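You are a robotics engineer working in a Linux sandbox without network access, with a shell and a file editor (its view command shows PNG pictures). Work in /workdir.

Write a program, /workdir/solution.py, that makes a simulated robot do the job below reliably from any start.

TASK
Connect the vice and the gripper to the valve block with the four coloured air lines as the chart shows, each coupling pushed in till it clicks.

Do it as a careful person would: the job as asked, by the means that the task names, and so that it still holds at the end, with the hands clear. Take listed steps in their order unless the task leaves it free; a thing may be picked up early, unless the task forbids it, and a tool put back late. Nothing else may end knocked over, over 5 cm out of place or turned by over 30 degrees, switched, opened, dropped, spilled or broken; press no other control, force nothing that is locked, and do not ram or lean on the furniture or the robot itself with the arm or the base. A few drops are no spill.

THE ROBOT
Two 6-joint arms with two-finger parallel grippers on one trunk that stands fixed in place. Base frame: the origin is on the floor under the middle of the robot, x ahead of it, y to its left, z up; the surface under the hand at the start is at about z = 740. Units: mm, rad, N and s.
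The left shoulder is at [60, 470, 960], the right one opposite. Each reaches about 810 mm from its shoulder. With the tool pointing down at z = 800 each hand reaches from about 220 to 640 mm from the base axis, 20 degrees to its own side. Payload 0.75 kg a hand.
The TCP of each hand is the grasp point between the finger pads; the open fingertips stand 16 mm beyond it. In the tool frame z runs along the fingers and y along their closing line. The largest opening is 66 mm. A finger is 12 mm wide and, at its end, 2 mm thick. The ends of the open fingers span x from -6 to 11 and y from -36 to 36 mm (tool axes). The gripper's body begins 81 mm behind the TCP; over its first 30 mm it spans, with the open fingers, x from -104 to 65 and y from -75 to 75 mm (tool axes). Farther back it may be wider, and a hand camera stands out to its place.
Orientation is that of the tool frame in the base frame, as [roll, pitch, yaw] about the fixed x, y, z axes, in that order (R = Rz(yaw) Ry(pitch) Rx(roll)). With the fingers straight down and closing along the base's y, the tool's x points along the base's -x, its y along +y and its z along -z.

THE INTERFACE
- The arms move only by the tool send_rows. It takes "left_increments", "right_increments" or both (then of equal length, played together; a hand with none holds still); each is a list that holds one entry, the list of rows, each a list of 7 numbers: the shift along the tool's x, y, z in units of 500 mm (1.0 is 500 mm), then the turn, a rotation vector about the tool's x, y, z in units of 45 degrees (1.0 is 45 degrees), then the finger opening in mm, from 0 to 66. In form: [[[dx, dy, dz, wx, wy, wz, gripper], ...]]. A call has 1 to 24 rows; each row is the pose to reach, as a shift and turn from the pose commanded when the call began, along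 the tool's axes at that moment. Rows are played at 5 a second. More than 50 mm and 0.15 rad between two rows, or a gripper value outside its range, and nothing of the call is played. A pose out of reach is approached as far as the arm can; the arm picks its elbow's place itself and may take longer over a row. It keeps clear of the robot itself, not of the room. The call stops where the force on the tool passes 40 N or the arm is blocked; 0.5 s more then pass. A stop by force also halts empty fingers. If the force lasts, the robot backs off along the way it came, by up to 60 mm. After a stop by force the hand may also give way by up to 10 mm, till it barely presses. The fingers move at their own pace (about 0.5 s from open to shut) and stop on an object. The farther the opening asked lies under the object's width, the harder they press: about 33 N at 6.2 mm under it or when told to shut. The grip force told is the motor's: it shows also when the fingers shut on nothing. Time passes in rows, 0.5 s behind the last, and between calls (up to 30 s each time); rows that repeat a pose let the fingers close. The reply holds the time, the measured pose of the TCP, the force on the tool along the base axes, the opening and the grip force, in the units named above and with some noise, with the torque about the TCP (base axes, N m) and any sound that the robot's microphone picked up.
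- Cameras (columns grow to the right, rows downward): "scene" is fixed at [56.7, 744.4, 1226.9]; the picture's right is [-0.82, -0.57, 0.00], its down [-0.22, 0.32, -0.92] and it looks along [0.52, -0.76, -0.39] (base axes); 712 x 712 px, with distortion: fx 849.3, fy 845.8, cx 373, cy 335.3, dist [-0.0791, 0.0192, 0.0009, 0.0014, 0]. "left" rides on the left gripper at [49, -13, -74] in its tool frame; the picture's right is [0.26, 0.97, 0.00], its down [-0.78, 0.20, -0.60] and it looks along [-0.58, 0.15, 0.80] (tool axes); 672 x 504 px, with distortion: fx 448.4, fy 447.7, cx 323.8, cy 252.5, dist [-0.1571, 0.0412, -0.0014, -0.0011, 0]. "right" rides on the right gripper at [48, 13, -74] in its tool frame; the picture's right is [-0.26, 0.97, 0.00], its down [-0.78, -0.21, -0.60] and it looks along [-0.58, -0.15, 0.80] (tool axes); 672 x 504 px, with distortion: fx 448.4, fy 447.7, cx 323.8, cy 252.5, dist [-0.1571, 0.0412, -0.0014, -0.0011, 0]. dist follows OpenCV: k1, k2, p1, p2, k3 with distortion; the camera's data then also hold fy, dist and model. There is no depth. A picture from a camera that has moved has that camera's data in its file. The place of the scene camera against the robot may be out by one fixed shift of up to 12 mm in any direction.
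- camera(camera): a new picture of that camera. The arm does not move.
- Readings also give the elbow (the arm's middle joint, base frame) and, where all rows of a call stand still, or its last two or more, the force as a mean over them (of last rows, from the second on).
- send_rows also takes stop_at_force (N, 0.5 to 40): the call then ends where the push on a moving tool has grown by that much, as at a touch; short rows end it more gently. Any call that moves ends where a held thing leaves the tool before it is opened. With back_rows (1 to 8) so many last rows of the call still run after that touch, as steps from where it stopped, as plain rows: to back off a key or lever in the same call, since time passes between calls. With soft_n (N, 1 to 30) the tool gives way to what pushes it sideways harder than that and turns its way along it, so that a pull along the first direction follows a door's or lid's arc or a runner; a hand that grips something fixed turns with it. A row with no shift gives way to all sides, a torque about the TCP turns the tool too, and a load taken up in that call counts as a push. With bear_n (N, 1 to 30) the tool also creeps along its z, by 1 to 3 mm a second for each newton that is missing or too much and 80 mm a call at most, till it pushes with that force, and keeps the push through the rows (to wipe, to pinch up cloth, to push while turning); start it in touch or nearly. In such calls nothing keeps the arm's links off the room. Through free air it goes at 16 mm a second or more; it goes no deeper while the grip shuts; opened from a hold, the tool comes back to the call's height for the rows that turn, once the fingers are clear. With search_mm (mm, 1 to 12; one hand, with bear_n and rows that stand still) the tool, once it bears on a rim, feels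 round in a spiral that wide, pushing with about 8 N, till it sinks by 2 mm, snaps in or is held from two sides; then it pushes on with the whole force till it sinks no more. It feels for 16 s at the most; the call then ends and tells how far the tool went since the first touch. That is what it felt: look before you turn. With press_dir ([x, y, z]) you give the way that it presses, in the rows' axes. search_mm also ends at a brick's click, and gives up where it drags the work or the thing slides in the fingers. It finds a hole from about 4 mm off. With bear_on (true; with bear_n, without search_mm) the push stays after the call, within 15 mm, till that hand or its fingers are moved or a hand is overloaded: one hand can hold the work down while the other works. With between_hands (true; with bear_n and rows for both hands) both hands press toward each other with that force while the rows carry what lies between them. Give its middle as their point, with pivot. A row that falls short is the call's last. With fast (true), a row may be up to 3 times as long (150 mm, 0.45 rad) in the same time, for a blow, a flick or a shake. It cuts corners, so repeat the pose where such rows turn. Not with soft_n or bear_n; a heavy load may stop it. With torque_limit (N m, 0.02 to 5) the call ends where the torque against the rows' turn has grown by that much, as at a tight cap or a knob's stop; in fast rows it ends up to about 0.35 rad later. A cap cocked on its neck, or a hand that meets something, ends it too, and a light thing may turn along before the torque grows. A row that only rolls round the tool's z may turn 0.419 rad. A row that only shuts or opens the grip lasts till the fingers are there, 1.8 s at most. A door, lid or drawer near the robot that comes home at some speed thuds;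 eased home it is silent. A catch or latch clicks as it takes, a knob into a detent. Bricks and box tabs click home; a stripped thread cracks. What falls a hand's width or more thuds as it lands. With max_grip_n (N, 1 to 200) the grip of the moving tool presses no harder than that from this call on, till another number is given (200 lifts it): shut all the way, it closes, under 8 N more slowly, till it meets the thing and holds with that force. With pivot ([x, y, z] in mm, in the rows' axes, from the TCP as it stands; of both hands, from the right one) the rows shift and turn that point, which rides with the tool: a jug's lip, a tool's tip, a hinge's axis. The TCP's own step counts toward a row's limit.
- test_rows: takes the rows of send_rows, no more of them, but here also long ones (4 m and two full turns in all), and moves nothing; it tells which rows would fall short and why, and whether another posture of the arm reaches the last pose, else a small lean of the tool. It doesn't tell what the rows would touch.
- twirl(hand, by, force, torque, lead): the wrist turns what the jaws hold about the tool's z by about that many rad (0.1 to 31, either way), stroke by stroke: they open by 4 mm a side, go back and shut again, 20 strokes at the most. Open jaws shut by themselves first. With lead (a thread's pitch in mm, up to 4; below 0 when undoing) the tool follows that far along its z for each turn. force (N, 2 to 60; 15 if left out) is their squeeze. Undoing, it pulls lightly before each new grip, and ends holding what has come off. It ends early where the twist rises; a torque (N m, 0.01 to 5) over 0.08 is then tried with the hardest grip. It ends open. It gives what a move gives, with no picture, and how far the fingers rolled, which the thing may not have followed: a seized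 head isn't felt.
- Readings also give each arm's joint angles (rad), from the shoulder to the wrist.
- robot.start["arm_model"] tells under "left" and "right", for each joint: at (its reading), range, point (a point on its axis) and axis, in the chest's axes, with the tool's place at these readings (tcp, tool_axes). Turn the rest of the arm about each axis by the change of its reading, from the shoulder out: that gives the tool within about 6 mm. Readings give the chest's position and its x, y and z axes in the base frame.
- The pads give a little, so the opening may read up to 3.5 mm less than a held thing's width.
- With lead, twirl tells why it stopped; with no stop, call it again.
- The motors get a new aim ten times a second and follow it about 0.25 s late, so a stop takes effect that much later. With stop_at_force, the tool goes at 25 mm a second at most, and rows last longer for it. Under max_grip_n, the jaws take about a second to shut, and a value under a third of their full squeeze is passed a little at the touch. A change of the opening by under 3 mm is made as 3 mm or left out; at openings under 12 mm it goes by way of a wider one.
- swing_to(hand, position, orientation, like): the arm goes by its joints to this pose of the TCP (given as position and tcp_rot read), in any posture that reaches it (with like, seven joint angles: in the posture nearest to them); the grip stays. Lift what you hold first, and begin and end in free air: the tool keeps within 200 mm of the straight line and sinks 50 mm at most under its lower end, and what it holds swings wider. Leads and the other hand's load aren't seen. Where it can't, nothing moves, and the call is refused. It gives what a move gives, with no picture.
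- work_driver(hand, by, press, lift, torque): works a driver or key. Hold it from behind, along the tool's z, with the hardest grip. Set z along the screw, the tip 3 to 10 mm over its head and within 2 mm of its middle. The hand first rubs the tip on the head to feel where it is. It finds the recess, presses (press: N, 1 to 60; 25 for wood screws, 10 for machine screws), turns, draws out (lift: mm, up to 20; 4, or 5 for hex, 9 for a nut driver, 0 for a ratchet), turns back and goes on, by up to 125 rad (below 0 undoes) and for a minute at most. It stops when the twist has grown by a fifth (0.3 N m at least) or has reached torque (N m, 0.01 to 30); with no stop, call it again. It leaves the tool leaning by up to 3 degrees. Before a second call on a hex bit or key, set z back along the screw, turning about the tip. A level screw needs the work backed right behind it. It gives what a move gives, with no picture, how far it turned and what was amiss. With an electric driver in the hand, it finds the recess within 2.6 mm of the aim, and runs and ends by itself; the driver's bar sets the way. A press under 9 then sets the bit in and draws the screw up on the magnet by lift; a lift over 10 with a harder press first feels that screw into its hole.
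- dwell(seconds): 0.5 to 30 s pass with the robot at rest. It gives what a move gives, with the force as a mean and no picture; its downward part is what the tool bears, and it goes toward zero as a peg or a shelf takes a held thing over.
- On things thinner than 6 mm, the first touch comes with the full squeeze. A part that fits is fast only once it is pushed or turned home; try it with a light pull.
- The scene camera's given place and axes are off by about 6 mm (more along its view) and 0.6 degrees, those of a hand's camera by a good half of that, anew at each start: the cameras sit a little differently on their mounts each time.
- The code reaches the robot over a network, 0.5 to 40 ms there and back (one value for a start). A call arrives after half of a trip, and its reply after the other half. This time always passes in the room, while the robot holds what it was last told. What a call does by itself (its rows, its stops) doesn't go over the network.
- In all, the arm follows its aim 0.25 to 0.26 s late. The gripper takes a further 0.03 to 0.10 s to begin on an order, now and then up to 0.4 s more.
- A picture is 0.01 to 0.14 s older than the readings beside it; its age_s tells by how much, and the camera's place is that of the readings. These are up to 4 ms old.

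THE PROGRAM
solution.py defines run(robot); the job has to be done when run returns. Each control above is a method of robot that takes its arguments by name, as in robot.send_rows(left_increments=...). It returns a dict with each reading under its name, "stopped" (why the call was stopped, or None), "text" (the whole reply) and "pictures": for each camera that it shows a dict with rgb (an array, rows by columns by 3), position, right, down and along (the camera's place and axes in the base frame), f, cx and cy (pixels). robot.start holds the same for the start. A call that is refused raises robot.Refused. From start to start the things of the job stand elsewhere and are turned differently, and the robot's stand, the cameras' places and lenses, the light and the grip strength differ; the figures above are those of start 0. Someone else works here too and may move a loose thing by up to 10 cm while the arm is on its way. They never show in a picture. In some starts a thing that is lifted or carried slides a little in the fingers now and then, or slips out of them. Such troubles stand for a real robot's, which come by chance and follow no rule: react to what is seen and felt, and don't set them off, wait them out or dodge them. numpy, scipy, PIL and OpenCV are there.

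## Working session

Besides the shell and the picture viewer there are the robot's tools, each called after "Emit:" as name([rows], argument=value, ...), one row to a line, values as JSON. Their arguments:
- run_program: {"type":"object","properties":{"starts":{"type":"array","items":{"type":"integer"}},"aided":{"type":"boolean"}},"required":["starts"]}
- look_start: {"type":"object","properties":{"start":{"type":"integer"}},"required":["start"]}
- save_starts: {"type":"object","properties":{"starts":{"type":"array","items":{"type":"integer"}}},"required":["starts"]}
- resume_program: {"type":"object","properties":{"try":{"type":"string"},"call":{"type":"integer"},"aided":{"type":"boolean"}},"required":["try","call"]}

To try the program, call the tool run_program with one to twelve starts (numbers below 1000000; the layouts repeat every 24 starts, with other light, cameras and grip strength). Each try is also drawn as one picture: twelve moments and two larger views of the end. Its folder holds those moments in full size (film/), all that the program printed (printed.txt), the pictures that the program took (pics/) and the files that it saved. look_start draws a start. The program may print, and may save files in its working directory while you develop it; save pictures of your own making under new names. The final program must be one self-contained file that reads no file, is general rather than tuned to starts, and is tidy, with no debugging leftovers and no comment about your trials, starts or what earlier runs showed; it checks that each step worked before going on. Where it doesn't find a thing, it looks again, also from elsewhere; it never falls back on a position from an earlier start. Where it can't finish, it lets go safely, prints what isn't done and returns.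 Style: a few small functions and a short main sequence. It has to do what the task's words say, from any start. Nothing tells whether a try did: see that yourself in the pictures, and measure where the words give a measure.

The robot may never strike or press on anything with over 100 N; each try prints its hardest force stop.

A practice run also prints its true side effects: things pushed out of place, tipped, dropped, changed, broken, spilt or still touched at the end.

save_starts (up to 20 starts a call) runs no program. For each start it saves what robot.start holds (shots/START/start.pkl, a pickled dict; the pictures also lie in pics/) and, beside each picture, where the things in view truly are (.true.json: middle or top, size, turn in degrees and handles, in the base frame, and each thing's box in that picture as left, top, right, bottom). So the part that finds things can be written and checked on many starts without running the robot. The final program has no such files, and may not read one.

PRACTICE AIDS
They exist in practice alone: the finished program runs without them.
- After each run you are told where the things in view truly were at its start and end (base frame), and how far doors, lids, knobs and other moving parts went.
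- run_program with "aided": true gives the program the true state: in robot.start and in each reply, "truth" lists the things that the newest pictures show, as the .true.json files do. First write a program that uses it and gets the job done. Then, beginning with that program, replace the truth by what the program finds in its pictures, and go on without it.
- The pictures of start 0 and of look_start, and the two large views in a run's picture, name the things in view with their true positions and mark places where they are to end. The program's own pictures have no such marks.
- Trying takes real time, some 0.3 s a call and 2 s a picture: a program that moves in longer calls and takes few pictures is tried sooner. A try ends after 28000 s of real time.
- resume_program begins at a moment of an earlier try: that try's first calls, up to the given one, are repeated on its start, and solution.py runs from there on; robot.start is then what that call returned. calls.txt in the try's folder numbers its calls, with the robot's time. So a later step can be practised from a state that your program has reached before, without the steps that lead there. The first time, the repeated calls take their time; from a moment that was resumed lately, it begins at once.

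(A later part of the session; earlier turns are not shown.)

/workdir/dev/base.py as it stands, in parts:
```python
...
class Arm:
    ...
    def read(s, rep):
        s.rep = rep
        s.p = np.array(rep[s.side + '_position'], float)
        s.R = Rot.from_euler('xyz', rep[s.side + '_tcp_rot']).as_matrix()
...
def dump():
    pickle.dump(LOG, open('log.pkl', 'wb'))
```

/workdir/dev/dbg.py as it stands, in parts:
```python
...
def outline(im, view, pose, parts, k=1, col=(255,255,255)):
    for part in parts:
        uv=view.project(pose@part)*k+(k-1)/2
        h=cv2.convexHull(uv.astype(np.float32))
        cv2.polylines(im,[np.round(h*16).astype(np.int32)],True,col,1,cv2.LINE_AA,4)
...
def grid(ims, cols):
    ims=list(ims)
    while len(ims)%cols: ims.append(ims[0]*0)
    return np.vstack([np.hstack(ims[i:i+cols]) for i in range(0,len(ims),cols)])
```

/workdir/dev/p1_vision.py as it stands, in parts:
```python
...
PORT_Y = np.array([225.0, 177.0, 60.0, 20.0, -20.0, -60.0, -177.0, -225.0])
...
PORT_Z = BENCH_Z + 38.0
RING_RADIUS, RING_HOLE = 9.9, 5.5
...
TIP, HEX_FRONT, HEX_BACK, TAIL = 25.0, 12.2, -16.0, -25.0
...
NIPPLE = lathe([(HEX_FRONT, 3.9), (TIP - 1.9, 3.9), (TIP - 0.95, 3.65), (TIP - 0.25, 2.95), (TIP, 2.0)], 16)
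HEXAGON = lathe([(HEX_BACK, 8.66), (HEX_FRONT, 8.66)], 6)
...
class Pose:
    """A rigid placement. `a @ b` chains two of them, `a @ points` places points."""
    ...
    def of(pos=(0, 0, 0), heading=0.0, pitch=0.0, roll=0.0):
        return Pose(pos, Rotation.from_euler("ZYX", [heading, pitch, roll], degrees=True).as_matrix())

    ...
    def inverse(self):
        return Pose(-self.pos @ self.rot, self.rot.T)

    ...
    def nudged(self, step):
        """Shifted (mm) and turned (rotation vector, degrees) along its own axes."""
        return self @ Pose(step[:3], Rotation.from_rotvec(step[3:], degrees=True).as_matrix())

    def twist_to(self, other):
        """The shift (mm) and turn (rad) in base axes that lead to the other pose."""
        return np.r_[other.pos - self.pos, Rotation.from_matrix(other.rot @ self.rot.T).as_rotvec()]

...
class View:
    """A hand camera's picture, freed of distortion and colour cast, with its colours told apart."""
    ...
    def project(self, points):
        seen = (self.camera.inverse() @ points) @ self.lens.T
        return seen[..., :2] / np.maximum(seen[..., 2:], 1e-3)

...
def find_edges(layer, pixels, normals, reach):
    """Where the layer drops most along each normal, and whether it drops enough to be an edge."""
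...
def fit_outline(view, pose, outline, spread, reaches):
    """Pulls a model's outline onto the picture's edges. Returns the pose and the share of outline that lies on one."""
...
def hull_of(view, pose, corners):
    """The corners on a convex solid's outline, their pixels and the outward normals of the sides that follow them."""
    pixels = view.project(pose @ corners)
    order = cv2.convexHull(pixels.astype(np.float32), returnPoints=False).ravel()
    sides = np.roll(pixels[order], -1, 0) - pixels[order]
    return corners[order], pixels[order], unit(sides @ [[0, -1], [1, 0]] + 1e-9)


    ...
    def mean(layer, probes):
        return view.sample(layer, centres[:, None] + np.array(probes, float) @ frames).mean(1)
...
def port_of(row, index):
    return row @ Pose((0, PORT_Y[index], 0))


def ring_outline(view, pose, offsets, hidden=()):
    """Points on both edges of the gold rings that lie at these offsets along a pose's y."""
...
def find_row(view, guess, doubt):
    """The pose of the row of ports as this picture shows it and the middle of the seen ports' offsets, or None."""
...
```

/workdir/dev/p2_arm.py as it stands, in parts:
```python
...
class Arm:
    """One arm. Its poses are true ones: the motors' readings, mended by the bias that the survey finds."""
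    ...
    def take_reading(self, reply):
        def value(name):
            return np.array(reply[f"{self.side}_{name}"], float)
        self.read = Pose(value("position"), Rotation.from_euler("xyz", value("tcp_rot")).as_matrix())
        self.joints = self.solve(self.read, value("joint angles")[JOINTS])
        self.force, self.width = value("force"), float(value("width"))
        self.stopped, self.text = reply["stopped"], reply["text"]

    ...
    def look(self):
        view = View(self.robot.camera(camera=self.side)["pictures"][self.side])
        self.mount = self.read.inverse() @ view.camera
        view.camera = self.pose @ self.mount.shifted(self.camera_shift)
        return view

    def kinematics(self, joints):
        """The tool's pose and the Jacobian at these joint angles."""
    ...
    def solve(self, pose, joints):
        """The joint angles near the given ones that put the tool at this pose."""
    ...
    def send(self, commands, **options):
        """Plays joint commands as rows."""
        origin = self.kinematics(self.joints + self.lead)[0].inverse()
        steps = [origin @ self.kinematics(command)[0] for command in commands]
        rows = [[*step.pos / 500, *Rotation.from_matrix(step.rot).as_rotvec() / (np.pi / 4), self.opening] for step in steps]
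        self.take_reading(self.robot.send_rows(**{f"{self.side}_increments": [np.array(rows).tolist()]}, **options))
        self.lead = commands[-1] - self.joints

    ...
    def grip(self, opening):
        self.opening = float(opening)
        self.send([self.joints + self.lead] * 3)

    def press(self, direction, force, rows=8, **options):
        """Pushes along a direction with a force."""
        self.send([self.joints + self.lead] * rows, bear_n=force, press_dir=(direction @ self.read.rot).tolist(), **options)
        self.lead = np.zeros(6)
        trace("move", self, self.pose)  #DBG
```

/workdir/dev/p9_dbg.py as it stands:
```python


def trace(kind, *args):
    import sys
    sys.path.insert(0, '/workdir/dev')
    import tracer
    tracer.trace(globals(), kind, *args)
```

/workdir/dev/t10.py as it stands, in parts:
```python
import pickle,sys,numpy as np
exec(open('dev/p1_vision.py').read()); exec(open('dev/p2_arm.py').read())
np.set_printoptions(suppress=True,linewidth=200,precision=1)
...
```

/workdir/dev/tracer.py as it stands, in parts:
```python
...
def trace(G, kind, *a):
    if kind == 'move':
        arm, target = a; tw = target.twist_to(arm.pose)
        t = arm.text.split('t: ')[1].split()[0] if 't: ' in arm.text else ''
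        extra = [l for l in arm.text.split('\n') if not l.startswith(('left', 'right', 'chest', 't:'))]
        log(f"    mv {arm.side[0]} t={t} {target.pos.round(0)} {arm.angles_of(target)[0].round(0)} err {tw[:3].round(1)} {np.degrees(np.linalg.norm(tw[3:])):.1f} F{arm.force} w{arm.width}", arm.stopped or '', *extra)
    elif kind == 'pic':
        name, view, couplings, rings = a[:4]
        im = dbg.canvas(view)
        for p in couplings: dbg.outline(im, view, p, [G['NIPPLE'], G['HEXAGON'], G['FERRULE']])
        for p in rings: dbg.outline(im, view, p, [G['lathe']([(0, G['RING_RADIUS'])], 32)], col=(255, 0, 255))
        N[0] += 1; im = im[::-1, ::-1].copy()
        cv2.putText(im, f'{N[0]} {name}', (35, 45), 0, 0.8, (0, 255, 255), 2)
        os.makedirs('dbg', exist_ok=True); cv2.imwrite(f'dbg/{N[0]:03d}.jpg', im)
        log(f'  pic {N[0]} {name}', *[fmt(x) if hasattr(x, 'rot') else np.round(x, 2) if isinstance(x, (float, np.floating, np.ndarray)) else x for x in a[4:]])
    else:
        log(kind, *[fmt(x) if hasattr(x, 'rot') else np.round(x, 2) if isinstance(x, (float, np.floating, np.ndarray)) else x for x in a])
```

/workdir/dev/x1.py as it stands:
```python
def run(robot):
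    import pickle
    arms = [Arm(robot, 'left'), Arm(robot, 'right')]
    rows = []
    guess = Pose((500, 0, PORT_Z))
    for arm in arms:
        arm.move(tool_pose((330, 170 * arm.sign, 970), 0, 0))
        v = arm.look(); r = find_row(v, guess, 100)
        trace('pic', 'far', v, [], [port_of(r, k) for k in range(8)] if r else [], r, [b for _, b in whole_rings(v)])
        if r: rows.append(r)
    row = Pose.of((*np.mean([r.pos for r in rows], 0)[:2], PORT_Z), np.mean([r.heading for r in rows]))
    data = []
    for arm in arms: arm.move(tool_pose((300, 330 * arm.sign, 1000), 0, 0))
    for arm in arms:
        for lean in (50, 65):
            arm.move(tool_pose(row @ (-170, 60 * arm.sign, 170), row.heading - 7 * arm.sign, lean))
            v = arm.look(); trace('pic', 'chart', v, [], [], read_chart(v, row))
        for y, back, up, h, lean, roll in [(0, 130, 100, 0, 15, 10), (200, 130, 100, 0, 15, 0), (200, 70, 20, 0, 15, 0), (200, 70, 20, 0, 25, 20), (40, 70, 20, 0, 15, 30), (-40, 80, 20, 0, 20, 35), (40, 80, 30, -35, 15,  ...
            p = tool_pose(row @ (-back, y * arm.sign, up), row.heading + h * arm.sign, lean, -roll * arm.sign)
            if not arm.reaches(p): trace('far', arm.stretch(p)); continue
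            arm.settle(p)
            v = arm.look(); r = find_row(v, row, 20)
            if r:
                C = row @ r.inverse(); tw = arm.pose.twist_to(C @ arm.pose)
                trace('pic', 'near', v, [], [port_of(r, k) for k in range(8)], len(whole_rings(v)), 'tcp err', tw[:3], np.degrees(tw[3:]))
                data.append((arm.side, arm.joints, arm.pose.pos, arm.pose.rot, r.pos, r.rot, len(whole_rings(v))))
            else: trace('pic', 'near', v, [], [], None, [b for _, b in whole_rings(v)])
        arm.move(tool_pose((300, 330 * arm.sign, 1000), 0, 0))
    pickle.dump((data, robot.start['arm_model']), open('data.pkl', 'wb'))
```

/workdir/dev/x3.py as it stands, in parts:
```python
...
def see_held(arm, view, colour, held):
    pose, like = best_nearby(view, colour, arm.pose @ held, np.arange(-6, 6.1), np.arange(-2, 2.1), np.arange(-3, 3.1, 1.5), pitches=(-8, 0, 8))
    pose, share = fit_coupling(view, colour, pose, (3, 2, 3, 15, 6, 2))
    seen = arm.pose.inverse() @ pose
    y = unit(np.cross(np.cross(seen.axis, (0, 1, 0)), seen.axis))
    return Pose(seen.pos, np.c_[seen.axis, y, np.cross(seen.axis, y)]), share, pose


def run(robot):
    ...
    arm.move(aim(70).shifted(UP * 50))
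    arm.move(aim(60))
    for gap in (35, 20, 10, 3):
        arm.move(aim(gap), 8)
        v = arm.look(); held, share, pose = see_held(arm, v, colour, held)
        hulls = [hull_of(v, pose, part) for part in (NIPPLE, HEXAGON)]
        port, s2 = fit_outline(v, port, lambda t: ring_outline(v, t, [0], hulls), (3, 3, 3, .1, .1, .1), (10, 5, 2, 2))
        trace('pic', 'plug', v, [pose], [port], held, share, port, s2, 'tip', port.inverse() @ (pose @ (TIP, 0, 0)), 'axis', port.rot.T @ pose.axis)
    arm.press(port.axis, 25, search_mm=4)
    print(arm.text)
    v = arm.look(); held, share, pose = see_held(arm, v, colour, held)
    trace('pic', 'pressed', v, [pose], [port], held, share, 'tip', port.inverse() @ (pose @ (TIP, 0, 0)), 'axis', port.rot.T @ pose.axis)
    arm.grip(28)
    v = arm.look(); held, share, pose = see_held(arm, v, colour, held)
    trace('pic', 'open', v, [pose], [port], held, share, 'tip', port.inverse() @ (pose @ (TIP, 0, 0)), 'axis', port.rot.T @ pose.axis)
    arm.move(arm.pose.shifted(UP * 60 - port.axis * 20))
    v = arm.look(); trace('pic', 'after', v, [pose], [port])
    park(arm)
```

Emit:
run_program(starts=[0,1], aided=true)

```text
start 0: the program ran to its end; ended at 125 s after 66 calls; force stops 1, the hardest at 40 N; side effects: none; picture: runs/009_start0/film.png
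truly, at the start (base frame, mm): blue air line middle [469.0, 235.0, 744.0]; blue coupling middle [417.0, 100.0, 747.0], turned 53.0 degrees; blue coupling middle [465.0, 90.0, 747.0], turned 92.0 degrees; yellow air line middle [363.0, -189.0, 744.0]; yellow coupling middle [312.0, -61.0, 747.0], turned 19.0 degrees; yellow coupling middle [356.0, -39.0, 747.0], turned 98.0 degrees; red air line middle [424.0, -206.0, 746.0]; red coupling middle [467.0, -72.0, 747.0], turned 161.0 degrees; red coupling middle [489.0, -79.0, 747.0], turned 154.0 degrees; green air line middle [409.0, 307.0, 744.0]; green coupling middle [325.0, 190.0, 747.0], turned 82.0 degrees; green coupling middle [368.0, 169.0, 747.0], turned 51.0 degrees
truly, at the end (base frame, mm): blue air line middle [387.0, 212.0, 750.0]; blue coupling middle [516.0, 158.0, 748.0], turned -16.0 degrees; blue coupling middle [468.0, 99.0, 747.0], turned 2.0 degrees; yellow air line middle [363.0, -189.0, 744.0]; yellow coupling middle [312.0, -61.0, 747.0], turned 19.0 degrees; yellow coupling middle [356.0, -39.0, 747.0], turned 98.0 degrees; red air line middle [424.0, -206.0, 746.0]; red coupling middle [467.0, -72.0, 747.0], turned 161.0 degrees; red coupling middle [489.0, -79.0, 747.0], turned 154.0 degrees; green air line middle [409.0, 307.0, 744.0]; green coupling middle [325.0, 190.0, 747.0], turned 86.0 degrees; green coupling middle [368.0, 169.0, 747.0], turned 68.0 degrees
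/workdir/dev/dbg.py:7: RuntimeWarning: invalid value encountered in cast
  cv2.polylines(im,[np.round(h*16).astype(np.int32)],True,col,1,cv2.LINE_AA,4)
t: 117.2
left_position: [521.4, 171.9, 808.2]
left_tcp_rot: [-3.137, 0.148, 3.096]
left_force: [6.2, -4.6, -0.9]
left_mean force: [-16.97, 2.74, -1.15]
left_ft_torque: [0.18, 0.19, 0.0]
left_width: 13.3
left_grasp_force: 33.1
left_joint angles: [0.6, 0.771, 0.0, 1.239, -0.087, 1.004, 0.597]
left_elbow: [268.0, 327.9, 1134.2]
right_position: [283.8, -326.0, 1004.6]
right_tcp_rot: [3.067, -0.01, -3.12]
right_force: [0.9, 0.1, 0.5]
right_mean force: [1.29, 0.8, -0.28]
right_ft_torque: [-0.02, 0.09, -0.02]
right_width: 66.0
right_grasp_force: 0.0
right_joint angles: [0.52, -0.305, 0.0, 2.079, 0.072, 1.342, 0.483]
right_elbow: [31.0, -486.9, 1264.1]
left joints allow a turn about the tool's z of: [3.665, -2.443]
the left tool went since the first touch: [6.5, -0.3, 3.4]
chest position: [0.0, -0.0, 959.9]
chest axes: [[1.0, 0.0, 0.0], [0.0, 1.0, 0.0], [0.0, 0.0, 1.0]]
stops so far: 1, the hardest at 40 N
stopped in row 8 (left hand): the force on the tool passed its limit at 40 N (the readings are from after the stop); the commanded pose is now the measured one

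start 1: the program ran to its end; ended at 111 s after 64 calls; force stops 0; side effects: none; picture: runs/009_start1/film.png
truly, at the start (base frame, mm): blue air line middle [466.0, 274.0, 744.0]; blue coupling middle [399.0, 146.0, 747.0], turned 46.0 degrees; blue coupling middle [445.0, 131.0, 747.0], turned 85.0 degrees; yellow air line middle [291.0, -245.0, 744.0]; yellow coupling middle [306.0, -101.0, 747.0], turned -10.0 degrees; yellow coupling middle [352.0, -114.0, 747.0], turned 11.0 degrees; red air line middle [499.0, -247.0, 744.0]; red coupling middle [449.0, -113.0, 747.0], turned 107.0 degrees; red coupling middle [496.0, -104.0, 747.0], turned 104.0 degrees; green air line middle [271.0, 114.0, 742.0]; green coupling middle [326.0, -19.0, 747.0], turned -136.0 degrees; green coupling middle [367.0, 7.0, 747.0], turned -155.0 degrees
truly, at the end (base frame, mm): blue air line middle [378.0, 195.0, 745.0]; blue coupling middle [518.0, 171.0, 748.0], turned -5.0 degrees; blue coupling middle [493.0, 120.0, 747.0], turned 74.0 degrees; yellow air line middle [291.0, -245.0, 744.0]; yellow coupling middle [306.0, -101.0, 747.0], turned -10.0 degrees; yellow coupling middle [352.0, -114.0, 747.0], turned 11.0 degrees; red air line middle [499.0, -247.0, 744.0]; red coupling middle [449.0, -113.0, 747.0], turned 107.0 degrees; red coupling middle [496.0, -104.0, 747.0], turned 104.0 degrees; green air line middle [271.0, 114.0, 742.0]; green coupling middle [326.0, -19.0, 747.0], turned -136.0 degrees; green coupling middle [367.0, 7.0, 747.0], turned -155.0 degrees
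/workdir/dev/dbg.py:7: RuntimeWarning: invalid value encountered in cast
  cv2.polylines(im,[np.round(h*16).astype(np.int32)],True,col,1,cv2.LINE_AA,4)
t: 103.4
left_position: [533.8, 167.5, 800.9]
left_tcp_rot: [3.141, 0.196, 3.11]
left_force: [5.8, -4.6, -0.4]
left_mean force: [-16.99, 3.31, 0.51]
left_ft_torque: [0.04, 0.13, 0.07]
left_width: 13.4
left_grasp_force: 33.3
left_joint angles: [0.606, 0.806, 0.0, 1.204, -0.127, 0.97, 0.637]
left_elbow: [272.1, 323.0, 1125.1]
right_position: [284.0, -328.7, 1005.9]
right_tcp_rot: [3.11, 0.028, 3.123]
right_force: [0.4, 0.0, 0.6]
right_mean force: [1.8, 1.01, -0.26]
right_ft_torque: [-0.07, 0.1, -0.01]
right_width: 66.0
right_grasp_force: 0.1
right_joint angles: [0.555, -0.319, 0.0, 2.086, 0.012, 1.335, 0.571]
right_elbow: [28.1, -489.9, 1264.0]
left joints allow a turn about the tool's z of: [3.665, -2.443]
the left tool went since the first touch: [16.8, -0.8, 6.4]
chest position: [-0.2, 0.0, 960.1]
chest axes: [[1.0, 0.0, 0.0001], [0.0, 1.0, 0.0], [-0.0001, 0.0, 1.0]]
stopped in row 8 (left hand): it sank and bears again, or is held from two sides; the commanded pose is now the measured one
```

```bash
cd /workdir && cut -c1-260 runs/009_start1/log.txt; cat > dev/ds.py <<'E'
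import cv2,sys,glob,numpy as np
sys.path.insert(0,'/workdir/dev'); import dbg
run,cols,scale=sys.argv[1],int(sys.argv[2]),float(sys.argv[3])
ns=[]
for a in sys.argv[4:]:
    if '-' in a: x,y=a.split('-'); ns+=range(int(x),int(y)+1)
    else: ns.append(int(a))
ims=[cv2.imread(f'/workdir/runs/{run}/dbg/{n:03d}.jpg') for n in ns]
ims=[cv2.resize(i,(int(732*scale),int(544*scale)),interpolation=cv2.INTER_AREA) for i in ims if i is not None]
cv2.imwrite('/workdir/v/a.png',dbg.grid(ims,cols))
E
n=$(ls runs/009_start1/dbg | wc -l); python3 dev/ds.py 009_start1 3 0.75 $((n-8))-$n
```

```text
    mv l t=1.4 [330. 170. 970.] [ 0.  0. -0.] err [ 0.5 -1.7  0.1] 0.3 F[ 1.3 -0.5  3.2] w66.0 
  pic 1 row [547.4 150.5 788. ] hpr[1.6 2.2 0.3] 154.0
    mv l t=2.5 [330. 168. 970.] [-0. -0. -0.] err [ 0.   0.1 -0.4] 0.1 F[-0.2  1.   3.1] w66.0 
    mv l t=4.4 [ 290.  330. 1000.] [ 0.  0. -0.] err [-1.3  2.5  0.7] 0.4 F[ 6.4 -3.1  1.7] w66.0 
    mv r t=6.2 [ 330. -170.  970.] [ 0.  0. -0.] err [-1.8  0.  -1.4] 0.7 F[0.8 1.6 3.7] w66.0 
  pic 2 row [ 549.3 -198.6  786.8] hpr[0.3 2.7 2.2] -201.0
    mv r t=7.2 [ 328. -170.  969.] [ 0. -0. -0.] err [-0.  -0.  -0.2] 0.1 F[-0.4  0.   1.9] w66.0 
    mv r t=9.2 [ 290. -330. 1000.] [ 0.  0. -0.] err [-1.1  0.3  0.2] 0.9 F[6.1 4.1 0.5] w66.0 
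cal [[0.0, 0.6, 0.4, 0.3, -0.8, -0.8, -0.0, 0.1, 1.4], [-0.0, 0.7, 0.5, -1.4, 0.3, -0.2, 0.0, -0.0, 1.3]] [548.1  -7.8 778. ] hpr[0.8 0.  0. ] 3.91
    mv l t=12.7 [408. -10. 888.] [  1. -10.  10.] err [  0.7   0.2 -10.6] 1.1 F[-7.4 11.7 -1.6] w66.0 
  pic 3 row [542.2  -6.6 778.4] hpr[-0.1  0.1 -0.7] 0.0
cal [[-0.2, 0.5, 0.4, 0.2, -0.5, -1.3, -0.0, -0.3, 2.0], [0.5, 0.7, 0.4, -1.0, 0.5, 0.7, 0.2, 0.4, 1.0]] [545.2  -5.1 778. ] hpr[0.1 0.  0. ] 5.25
    mv l t=15.1 [415. 195. 878.] [ 0.  0. 15.] err [ 0.8 -1.9  1.6] 0.6 F[ 7.4 -8.1 -2.4] w66.0 
  pic 4 row [542.6 195.5 778.9] hpr[-0.7  2.3 -0.3] 201.0
cal [[-0.2, 0.5, 0.2, 0.2, -0.1, -0.9, 0.2, -0.4, 2.7], [0.5, 0.6, 0.4, -1.0, 0.5, 0.6, 0.2, 0.4, 1.0]] [544.1  -4.2 778. ] hpr[0.3 0.  0. ] 7.06
    mv l t=18.3 [453. 225. 808.] [-30.  10.  25.] err [-1.3  0.   1.7] 0.4 F[ 0.6 -1.4  3.2] w66.0 
  pic 5 row [537.8 198.2 777.9] hpr[ 0.4  2.9 -0. ] 201.0
cal [[-0.1, 0.4, -0.0, 0.3, 0.4, -0.6, 0.4, 0.6, 3.9], [0.7, 0.6, 0.4, -0.9, 0.5, 0.4, 0.2, 0.5, 1.0]] [542.3  -1.8 778. ] hpr[0.6 0.  0. ] 9.34
    mv l t=23.1 [451. 147. 808.] [41.  0. 15.] err [-0.3  0.9 -0.8] 0.5 F[-7.2  7.3  1.2] w66.0 
  pic 6 row [540.5 195.7 779.2] hpr[-0.9  1.1 -0.9] 201.0
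cal [[-0.2, 0.5, -0.3, 0.2, 0.6, -0.7, -0.7, 0.4, 4.8], [0.5, 0.7, 0.4, -1.0, 0.5, 0.4, 0.2, 0.4, 1.0]] [544.  -4. 778.] hpr[0.5 0.  0. ] 12.63
    mv l t=27.4 [469.  35. 803.] [  0. -30.  20.] err [-0.1  1.3 -1.7] 0.5 F[-6.8  5.3  2.6] w66.0 
  pic 7 row [543.1  17.7 778.2] hpr[ 0.   1.  -0.2] 20.0
cal [[-0.2, 0.5, -0.4, 0.2, 0.6, -0.6, -0.5, -0.0, 5.8], [0.6, 0.7, 0.4, -1.0, 0.5, 0.6, 0.2, 0.4, 1.0]] [544.   -3.6 778. ] hpr[0.3 0.  0. ] 13.18
    mv l t=31.5 [454.  66. 813.] [-40.  -5.  15.] err [ 2.5  0.4 -0.3] 0.4 F[ 1.8 -0.7 -4.1] w66.0 
  pic 8 row [543.   -0.8 777.1] hpr[0.1 0.7 0. ] 0.0
cal [[-0.1, 0.4, -0.3, 0.2, 0.5, -0.7, -1.2, -0.1, 6.0], [0.7, 0.7, 0.4, -1.0, 0.5, 0.7, 0.2, 0.5, 1.0]] [543.7  -3.  778. ] hpr[0.3 0.  0. ] 14.38
    mv l t=33.5 [456.  66. 930.] [-40.  -5.  15.] err [-0.3 -1.  -4.5] 0.5 F[ 1.1 -0.4 -4.9] w66.0 
    mv l t=36.7 [ 290.  330. 1000.] [ 0.  0. -0.] err [-2.5  1.6  5.2] 1.5 F[ 3.9 -3.2  0.1] w66.0 
    mv r t=40.1 [404.  -4. 888.] [ 0. 10. 10.] err [ 2.6 -3.6 -5.4] 1.1 F[ -6.2 -10.5  -0.9] w66.0 
  pic 9 row [544.2   0.3 775.6] hpr[-0.8  0.6 -0.5] 0.0
cal [[-0.5, 0.4, -0.2, 0.2, 0.6, -0.7, -1.2, 0.0, 6.0], [0.4, 0.6, 0.5, -1.0, 0.1, -0.3, 0.1, -0.0, 0.8]] [546.7   0.6 778. ] hpr[0.6 0.  0. ] 15.5
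    mv r t=42.8 [ 419. -201.  878.] [ 1.  0. 15.] err [ 0.3  4.1 -0.9] 0.6 F[ 7.3  6.5 -1.9] w66.0 
  pic 10 row [ 545.9 -197.7  778.5] hpr[ 0.7  2.5 -0.1] -201.0
cal [[-0.5, 0.4, -0.2, 0.2, 0.6, -0.8, -1.2, 0.1, 6.1], [0.3, 0.5, 0.3, -0.8, 0.4, -0.4, 0.3, -0.6, 1.7]] [546.    0.3 778. ] hpr[0.5 0.  0. ] 17.68
    mv r t=46.3 [ 458. -230.  808.] [ 30. -10.  25.] err [ 0.7 -0.3  0.2] 0.3 F[1.2 1.7 3. ] w66.0 
  pic 11 row [ 541.3 -194.8  778.5] hpr[-0.7  2.8 -0.7] -201.0
cal [[-0.3, 0.4, -0.2, 0.2, 0.6, -0.9, -1.1, 0.3, 6.0], [-0.1, 0.4, -0.1, -0.1, 0.9, -1.1, 3.2, -1.7, 2.6]] [543.6  -1.4 778. ] hpr[0.1 0.  0. ] 23.9
    mv r t=51.2 [ 454. -152.  808.] [-40.   0.  15.] err [-0.6 -1.9 -1.4] 0.6 F[-7.4 -6.6  1.2] w66.0 
  pic 12 row [ 542.4 -201.   779.7] hpr[1.  1.5 0.6] -201.0
cal [[-0.3, 0.4, -0.1, 0.2, 0.6, -0.9, -1.1, 0.3, 6.0], [-0.3, 0.5, -0.2, -0.1, 1.0, -1.1, 3.4, -1.0, 2.9]] [543.9  -0.9 778. ] hpr[0.2 0.  0. ] 26.62
    mv r t=55.9 [469. -41. 803.] [ 0. 30. 20.] err [ 0.5  0.2 -0.6] 0.1 F[-6.1 -5.   2.7] w66.0 
  pic 13 row [546.2 -19.6 777.4] hpr[ 0.1  1.2 -0. ] -20.0
cal [[-0.4, 0.3, -0.1, 0.2, 0.6, -1.0, -1.0, 0.5, 6.1], [-0.2, 0.5, -0.1, -0.2, 0.8, -0.9, 3.7, -0.8, 2.4]] [544.5   0.2 778. ] hpr[0.1 0.  0. ] 27.92
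    mv r t=60.3 [455. -70. 813.] [40.  5. 15.] err [ 0.1 -2.  -1.9] 0.4 F[ 1.7  1.8 -4.7] w66.0 
  pic 14 row [545.6  -0.6 776.7] hpr[-0.2  0.7 -0.2] 0.0
cal [[-0.4, 0.3, -0.1, 0.2, 0.6, -1.0, -1.0, 0.6, 6.1], [-0.2, 0.5, -0.1, -0.2, 0.7, -1.1, 3.7, -0.1, 2.8]] [544.7   0.5 778. ] hpr[0.1 0.  0. ] 28.16
    mv r t=62.6 [455. -72. 930.] [40.  5. 15.] err [-0.2  1.7 -1.3] 0.3 F[ 1.4  0.7 -3.9] w66.0 
    mv r t=66.0 [ 290. -330. 1000.] [ 0.  0. -0.] err [-4.4  0.6  4.5] 1.5 F[6.6 3.5 1.5] w66.0 
    mv l t=71.5 [399. 149. 828.] [-95.   0.  18.] err [-0.7  0.8 -4.9] 1.1 F[-6.2  4.7  0.7] w32.0 
  pic 15 lying [399.2 148.  740.9] hpr[-108.2   -0.2   -3.7] 0.65
    mv l t=73.2 [400. 151. 777.] [-108.    0.   18.] err [ 0.2 -1.6 -0. ] 0.3 F[-6.2  4.2  2.2] w32.0 
  pic 16 lying [399.  147.6 740.8] hpr[-108.    -0.7   -1.4] 0.99
    mv l t=74.4 [400. 151. 760.] [-108.    0.   18.] err [-1.   0.5 -0.1] 0.5 F[ 1.3 -0.5  3.5] w32.0 
  pic 17 lying [398.8 147.5 740.8] hpr[-108.2   -0.6   -1.1] 0.99
    mv l t=75.7 [400. 150. 752.] [-108.    0.   18.] err [-0.3  0.6  4.3] 0.3 F[-11.2  10.6  13. ] w30.8 
    mv l t=78.3 [402. 149. 826.] [-107.    0.   18.] err [-0.4  1.3 -5.5] 0.2 F[-0.1  0.8 -6.2] w15.3 
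  pic 18 held [ 0.7  0.1 15.7] hpr[ 179.5  -16.2 -179.9] 0.9
    mv l t=83.7 [446. 177. 843.] [-0. -0. 16.] err [ 1.   0.5 -0.1] 0.2 F[-5.6  6.7  0.9] w15.3 
    mv l t=84.8 [456. 177. 793.] [-0. -0. 16.] err [ 0.7 -0.3  1.2] 0.1 F[-5.1  4.8  2.5] w15.3 
    mv l t=86.4 [481. 177. 793.] [-0. -0. 16.] err [-1.2  0.3 -1.1] 0.2 F[-6.7  6.1  1.4] w15.3 
  pic 19 plug [-0.9 -0.3 15.6] hpr[-179.7  -15.6  179.9] 0.94 [542.4 176.8 779. ] hpr[0.1 0.  0. ] 1.0 tip [-32.9   0.1  -1.4] axis [ 1. -0.  0.]
    mv l t=87.6 [492. 177. 794.] [ 0.  0. 16.] err [ 0.4 -1.2  0.2] 0.3 F[-7.7  5.8  1.8] w15.3 
  pic 20 plug [-0.7 -0.4 15.9] hpr[-179.7  -15.7  179.9] 0.96 [542.4 176.9 779.2] hpr[0.1 0.  0. ] 1.0 tip [-19.8  -1.3  -0.4] axis [ 1. -0. -0.]
    mv l t=88.9 [503. 177. 794.] [ 0.  0. 16.] err [-0.3  0.3 -1.5] 0.4 F[-8.4  5.5  1.3] w15.3 
  pic 21 plug [-0.6 -0.2 15.9] hpr[-179.8  -15.8  179.9] 0.94 [542.8 177.2 778.7] hpr[0.1 0.  0. ] 0.92 tip [-10.7   0.4  -1.1] axis [ 1.  0. -0.]
    mv l t=90.0 [510. 177. 794.] [ 0.  0. 16.] err [-0.  -0.3  0.8] 0.4 F[-8.7  5.7  1.2] w15.3 
  pic 22 plug [-0.6 -0.7 15.8] hpr[-179.7  -15.7  179.9] 0.94 [543.3 177.1 778.6] hpr[0.1 0.  0. ] 1.0 tip [-3.6 -0.8  0.9] axis [ 1. -0. -0.]
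    mv l t=103.4 [534. 172. 798.] [-2.  1. 10.] err [0. 0. 0.] 0.0 F[ 5.8 -4.6 -0.4] w13.4 stopped in row 8 (left hand): it sank and bears again, or is held from two sides; the commanded pose is now the measured one the left tool went since the first touch: [1
  pic 23 pressed [ 9.2  0.5 16.3] hpr[ 178.6  -24.2 -179.4] 0.34 tip [ 9.  -4.4 -4.3] axis [ 1.  -0.  -0.2]
  pic 24 open [ 6.1 -0.7 16.7] hpr[ 178.2  -32.9 -179. ] 0.07 tip [10.2 -6.6 -8.3] axis [ 0.9 -0.  -0.4]
    mv l t=106.8 [513. 171. 857.] [-2.  0. 10.] err [-1.   2.3 -3.3] 0.7 F[ 8.9 -6.  -3.4] w28.4 
  pic 25 after
    mv l t=108.2 [512. 173. 930.] [-2.  1. 10.] err [-2.9 -2.1  2.1] 0.5 F[ 0.7 -0.4 -4.4] w28.4 
    mv l t=111.0 [ 290.  330. 1000.] [ 0.  0. -0.] err [1.9 2.  0.3] 1.6 F[ 5.3 -2.9  0.3] w28.4 
```

View /workdir/v/a.png

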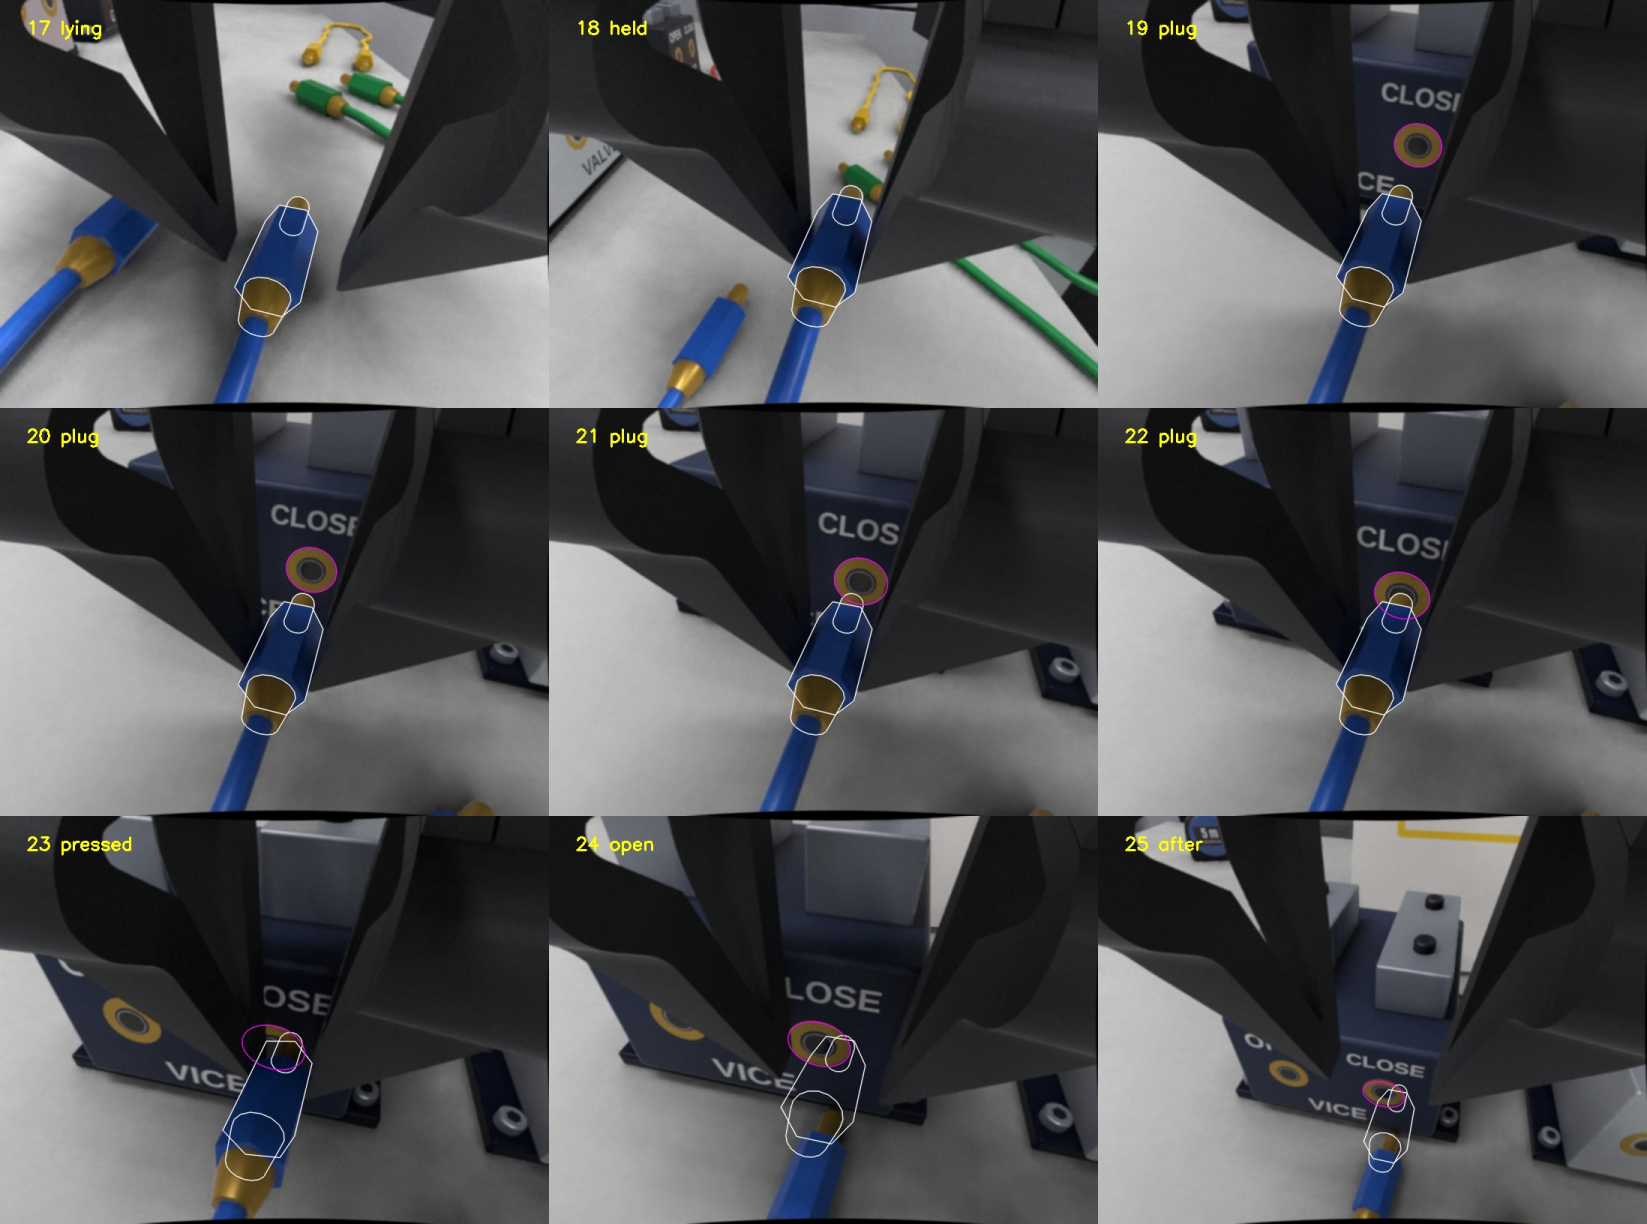

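```bash
cd /workdir && cat > dev/t12.py <<'E'
import pickle,sys,json,glob,numpy as np
from PIL import Image
exec(open('dev/p1_vision.py').read()); exec(open('dev/p2_arm.py').read())
np.set_printoptions(suppress=True,linewidth=200,precision=2)
def trace(*a): pass
class R: pass
def load(f):
    p=json.load(open(f[:-4]+'.json')); p['rgb']=np.array(Image.open(f).convert('RGB')); return p
out={}
for run in ['007_start8','007_start14','007_start20','007_start23','009_start0','009_start1']:
    s=int(run.split('start')[1]); r=R(); r.start=pickle.load(open(f'shots/{s}/start.pkl','rb')); r.start.setdefault('stopped',None)
    obs=[]
    for side in ('left','right'):
        arm=Arm(r,side); mount=arm.read.inverse()@View(r.start['pictures'][side]).camera
        q=arm.joints; row=Pose((500,0,PORT_Z)); doubt=100
        for f in sorted(glob.glob(f'runs/{run}/pics/*_{side}.png'))[1:]:
            v=View(load(f)); tool=v.camera@mount.inverse()
            q=arm.joints
            for t in np.linspace(0.1,1,10):
                tw=arm.read.twist_to(tool)*t
                q=arm.solve(Pose(arm.read.pos+tw[:3],Rotation.from_rotvec(tw[3:]).as_matrix()@arm.read.rot),q)
            fr=find_row(v,row,doubt)
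            if not fr: continue
            pose,mid=fr; row=pose@Pose((0,-mid,0)); doubt=20
            for k in range(8):
                p=port_of(row,k)
                p2,sh=fit_outline(v,p,lambda t: ring_outline(v,t,[0]),(4,4,4,.1,.1,.1),(5,2,2))
                if sh<0.97: continue
                # edge points of both circles
                E=[]
                for layer,pts,nrm in ring_outline(v,p2,[0]):
                    e,ok=find_edges(layer,v.project(p2@pts),nrm,2); E.append(v.rays(e[ok])@v.camera.rot)
                obs.append((side,f,k,q,mount,E))
        print(run,side,len(obs),row.pos)
    out[run]=(r.start,[(a,b,c,d,(m.pos,m.rot),E) for a,b,c,d,m,E in obs],row.pos)
pickle.dump(out,open('dev/ringobs.pkl','wb'))
E
python3 dev/t12.py
cat > dev/t13.py <<'E'
import pickle,sys,json,glob,numpy as np
exec(open('dev/p1_vision.py').read()); exec(open('dev/p2_arm.py').read())
np.set_printoptions(suppress=True,linewidth=200,precision=2)
class R: pass
D=pickle.load(open('dev/ringobs.pkl','rb'))
sp=np.r_[np.radians([1.2,.8,.8,3,2,3]),2.5,2.5,2.5,.35,.35,.35]
for run,(start,obs,rp) in D.items():
    r=R(); r.start=start; arms={s:Arm(r,s) for s in('left','right')}
    files=sorted({o[1] for o in obs})
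    def res(x,show=False):
        g=x[:11]; row=Pose.of((rp[0]+x[11],rp[1]+x[12],PORT_Z+g[0]),x[13]); out=[x[14:38],g/10,x[38:]]
        ys=PORT_Y+np.array([g[1]+g[2]/2,g[1]-g[2]/2,1.5*g[3],.5*g[3],-.5*g[3],-1.5*g[3],-g[1]+g[2]/2,-g[1]-g[2]/2])
        dx=np.array([g[4]]*2+[0]*4+[g[5]]*2); dz=np.array([g[6]]*2+[0]*4+[g[7]]*2)
        cams={}
        for side,f,k,q,m,E in obs:
            if f not in cams:
                e=x[14:38].reshape(2,12)[int(side=='right')]*sp; i=files.index(f)
                t=arms[side].kinematics(q+e[:6])[0].nudged(x[38+6*i:44+6*i]*[.8,.8,.8,.25,.25,.25])
                cams[f]=t@Pose(m[0]+e[6:9],Rotation.from_rotvec(e[9:],degrees=True).as_matrix()@m[1])
            c=(row@Pose((dx[k],ys[k],dz[k]))).inverse()@cams[f]
            for rays,rad in zip(E,(RING_RADIUS+g[8],RING_HOLE+g[9])):
                d=rays[::4]@c.rot.T; t=-c.pos[0]/d[:,0]; p=c.pos+d*t[:,None]
                px=t/448
                out.append((np.hypot(p[:,1],p[:,2])-rad-g[10]*px*(1 if rad>7 else -1))/px/0.7)
        return np.concatenate(out)
    f=least_squares(res,np.zeros(38+6*len(files)),max_nfev=12)
    print(run,'dz,dyBlock,dSp48,dSp40,dxV,dxG,dzV,dzG,dR,dr,px',f.x[:11],'rms',np.sqrt(np.mean(f.fun**2)).round(2)); print('   ',(f.x[14:38].reshape(2,12)*sp*([57.3]*6+[1]*6)).round(1).tolist())
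E
time python3 dev/t13.py
```

```text
007_start8 left 22 [544.25  99.67 781.94]
007_start8 right 30 [551.34  78.9  779.09]
007_start14 left 23 [437.52 -49.85 784.44]
007_start14 right 50 [441.55 -49.87 778.02]
007_start20 left 26 [540.85  -3.39 772.98]
007_start20 right 45 [546.35   6.87 784.09]
007_start23 left 25 [546.64   1.96 771.03]
007_start23 right 46 [549.65  -5.47 782.01]
009_start0 left 22 [541.04   0.25 778.91]
009_start0 right 41 [543.24   3.65 784.5 ]
009_start1 left 21 [544.12  -4.95 789.98]
009_start1 right 40 [549.13   5.04 787.36]
007_start8 dz,dyBlock,dSp48,dSp40,dxV,dxG,dzV,dzG,dR,dr,px [ 4.88 -0.18 -0.23  0.51 -1.91 -1.16  2.06  2.11 -0.02  0.51  0.41] rms 0.46
    [[-0.6, -0.5, 0.4, 0.7, 1.0, -2.2, 0.5, 0.7, -1.3, -0.2, 0.0, 0.0], [2.1, 0.2, -0.2, -5.0, -1.7, -2.3, -0.1, 3.2, 3.5, 0.2, -0.3, -0.1]]
007_start14 dz,dyBlock,dSp48,dSp40,dxV,dxG,dzV,dzG,dR,dr,px [ 9.53 -0.96 -0.13  0.19 -0.73 -0.78  0.41  0.47 -0.01  0.49  0.25] rms 0.42
    [[-1.2, -0.4, -0.2, 2.9, -0.6, 0.3, -2.3, 3.1, 3.1, -0.0, -0.1, -0.0], [-0.4, -1.0, 0.5, 1.7, -1.8, 0.3, -1.7, -1.8, 0.4, 0.1, 0.1, 0.0]]
007_start20 dz,dyBlock,dSp48,dSp40,dxV,dxG,dzV,dzG,dR,dr,px [ 8.76 -0.5  -0.07  0.52 -2.83 -1.88  2.14  1.09  0.05  0.48  0.2 ] rms 0.42
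    [[-0.9, -0.9, -0.0, 4.6, -0.5, 0.9, -0.9, 1.0, -1.5, 0.3, -0.2, -0.0], [-1.0, -0.8, -0.0, 0.7, 2.2, 0.8, 2.2, -0.8, -0.5, -0.1, 0.0, 0.0]]
007_start23 dz,dyBlock,dSp48,dSp40,dxV,dxG,dzV,dzG,dR,dr,px [-5.65 -0.71 -0.21  0.26 -2.47 -1.4   1.52  1.19  0.06  0.43  0.1 ] rms 0.73
    [[-0.9, 0.1, 0.7, 1.8, -4.0, -4.7, 2.5, 1.7, 2.1, 1.2, 1.2, 0.0], [0.2, 0.6, 0.4, -2.0, -2.5, -0.4, 0.0, -4.4, 5.1, -0.6, 0.1, 0.1]]
009_start0 dz,dyBlock,dSp48,dSp40,dxV,dxG,dzV,dzG,dR,dr,px [ 3.98 -0.35 -0.25  0.3  -0.99 -2.04  1.17  0.98 -0.1   0.6   0.42] rms 0.41
    [[0.6, -0.2, 0.1, -1.7, -0.0, 2.1, -0.6, -1.8, -1.8, -0.1, 0.1, 0.0], [0.7, -0.1, 0.3, -2.7, 0.1, 1.4, -0.2, -2.0, 0.2, 0.2, -0.2, 0.1]]
009_start1 dz,dyBlock,dSp48,dSp40,dxV,dxG,dzV,dzG,dR,dr,px [ 6.42 -0.51 -0.34  0.27 -1.69 -3.28  1.44  0.74 -0.04  0.53  0.3 ] rms 0.35
    [[-0.3, -0.1, -0.2, 0.4, 1.0, -1.0, -2.4, 1.4, 3.3, -0.2, -0.1, 0.0], [-0.2, -0.1, -0.0, 0.1, 0.7, -1.6, 3.4, -1.6, 0.2, 0.3, -0.0, 0.0]]
real	0m36.765s
user	0m42.501s
sys	0m0.108s
```

```bash
cd /workdir && sed -i 's/^PORT_Z = .*/PORT_Z = BENCH_Z + 45.0/; s/^RING_RADIUS, RING_HOLE = .*/RING_RADIUS, RING_HOLE = 9.95, 5.95/' dev/p1_vision.py && python3 - <<'E'
s=open('dev/p2_arm.py').read()
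s=s.replace('self.force, self.width = value("force"), float(value("width"))','self.force, self.torque, self.width = value("force"), value("ft_torque"), float(value("width"))')
open('dev/p2_arm.py','w').write(s)
s=open('dev/tracer.py').read()
s=s.replace("('left', 'right', 'chest', 't:')","('left', 'right', 'chest', 't:', 'stops so far')")
open('dev/tracer.py','w').write(s)
s=open('dev/dbg.py').read()
s=s.replace("        h=cv2.convexHull","        if np.abs(uv).max()>1e4: continue\n        h=cv2.convexHull")
open('dev/dbg.py','w').write(s)
s=open('dev/x3.py').read()
a=s.index("    arm.press(port.axis"); b=s.index("    arm.grip(28)")
s=s[:a]+'''    data = []
    cmd = arm.joints + arm.lead
    J = arm.kinematics(arm.joints)[1]
    dq = np.linalg.solve(J, np.r_[port.axis, 0, 0, 0])
    for k in range(14):
        cmd = cmd + dq * 3
        arm.send([cmd] * 3)
        data.append((cmd, arm.joints, arm.force, arm.torque, arm.kinematics(arm.joints)[1]))
        trace('move', arm, arm.pose)
        v = arm.look(); held, share, pose = see_held(arm, v, colour, held)
        hulls = [hull_of(v, pose, part) for part in (NIPPLE, HEXAGON)]
        p2, s2 = fit_outline(v, port, lambda t: ring_outline(v, t, [0], hulls), (3, 3, 3, .1, .1, .1), (10, 5, 2, 2))
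        trace('pic', 'push', v, [pose], [p2], held, share, p2.pos - port.pos, s2, 'tip', port.inverse() @ (pose @ (TIP, 0, 0)), 'axis', port.rot.T @ pose.axis * 57.3, 'lead', (cmd - arm.joints) * 1000)
        if arm.stopped or 'click' in arm.text or arm.force @ port.axis < -36: break
    import pickle; pickle.dump(data, open('push.pkl', 'wb'))
    print([l for l in arm.text.split('\\n') if not l.startswith(('left', 'right', 'chest'))])
    arm.send([arm.joints] * 3)
'''+s[b:]
open('dev/x3.py','w').write(s)
E
cat dev/p1_vision.py dev/p2_arm.py dev/p3_survey.py dev/x3.py dev/p9_dbg.py > solution.py
```

```text
(no output)
```

Emit:
run_program(starts=[0,1], aided=true)

```text
start 0: the program ran to its end; ended at 113 s after 91 calls; force stops 0; side effects: none; picture: runs/010_start0/film.png
truly, at the start (base frame, mm): blue air line middle [469.0, 235.0, 744.0]; blue coupling middle [417.0, 100.0, 747.0], turned 53.0 degrees; blue coupling middle [465.0, 90.0, 747.0], turned 92.0 degrees; yellow air line middle [363.0, -189.0, 744.0]; yellow coupling middle [312.0, -61.0, 747.0], turned 19.0 degrees; yellow coupling middle [356.0, -39.0, 747.0], turned 98.0 degrees; red air line middle [424.0, -206.0, 746.0]; red coupling middle [467.0, -72.0, 747.0], turned 161.0 degrees; red coupling middle [489.0, -79.0, 747.0], turned 154.0 degrees; green air line middle [409.0, 307.0, 744.0]; green coupling middle [325.0, 190.0, 747.0], turned 82.0 degrees; green coupling middle [368.0, 169.0, 747.0], turned 51.0 degrees
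truly, at the end (base frame, mm): blue air line middle [387.0, 209.0, 751.0]; blue coupling middle [517.0, 155.0, 748.0], turned -16.0 degrees; blue coupling middle [471.0, 101.0, 747.0], turned 25.0 degrees; yellow air line middle [363.0, -189.0, 744.0]; yellow coupling middle [312.0, -61.0, 747.0], turned 19.0 degrees; yellow coupling middle [356.0, -39.0, 747.0], turned 98.0 degrees; red air line middle [424.0, -206.0, 746.0]; red coupling middle [467.0, -72.0, 747.0], turned 161.0 degrees; red coupling middle [489.0, -79.0, 747.0], turned 154.0 degrees; green air line middle [409.0, 307.0, 744.0]; green coupling middle [325.0, 190.0, 747.0], turned 68.0 degrees; green coupling middle [368.0, 169.0, 747.0], turned 68.0 degrees
['t: 104.9']

start 1: the program ran to its end; ended at 128 s after 93 calls; force stops 0; side effects: none; picture: runs/010_start1/film.png
truly, at the start (base frame, mm): blue air line middle [466.0, 274.0, 744.0]; blue coupling middle [399.0, 146.0, 747.0], turned 46.0 degrees; blue coupling middle [445.0, 131.0, 747.0], turned 85.0 degrees; yellow air line middle [291.0, -245.0, 744.0]; yellow coupling middle [306.0, -101.0, 747.0], turned -10.0 degrees; yellow coupling middle [352.0, -114.0, 747.0], turned 11.0 degrees; red air line middle [499.0, -247.0, 744.0]; red coupling middle [449.0, -113.0, 747.0], turned 107.0 degrees; red coupling middle [496.0, -104.0, 747.0], turned 104.0 degrees; green air line middle [271.0, 114.0, 742.0]; green coupling middle [326.0, -19.0, 747.0], turned -136.0 degrees; green coupling middle [367.0, 7.0, 747.0], turned -155.0 degrees
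truly, at the end (base frame, mm): blue air line middle [378.0, 190.0, 745.0]; blue coupling middle [517.0, 159.0, 748.0], turned -6.0 degrees; blue coupling middle [492.0, 117.0, 747.0], turned 92.0 degrees; yellow air line middle [291.0, -245.0, 744.0]; yellow coupling middle [306.0, -101.0, 747.0], turned -10.0 degrees; yellow coupling middle [352.0, -114.0, 747.0], turned 11.0 degrees; red air line middle [499.0, -247.0, 744.0]; red coupling middle [449.0, -113.0, 747.0], turned 107.0 degrees; red coupling middle [496.0, -104.0, 747.0], turned 104.0 degrees; green air line middle [271.0, 114.0, 742.0]; green coupling middle [326.0, -19.0, 747.0], turned -136.0 degrees; green coupling middle [367.0, 7.0, 747.0], turned -155.0 degrees
['t: 119.4']
```

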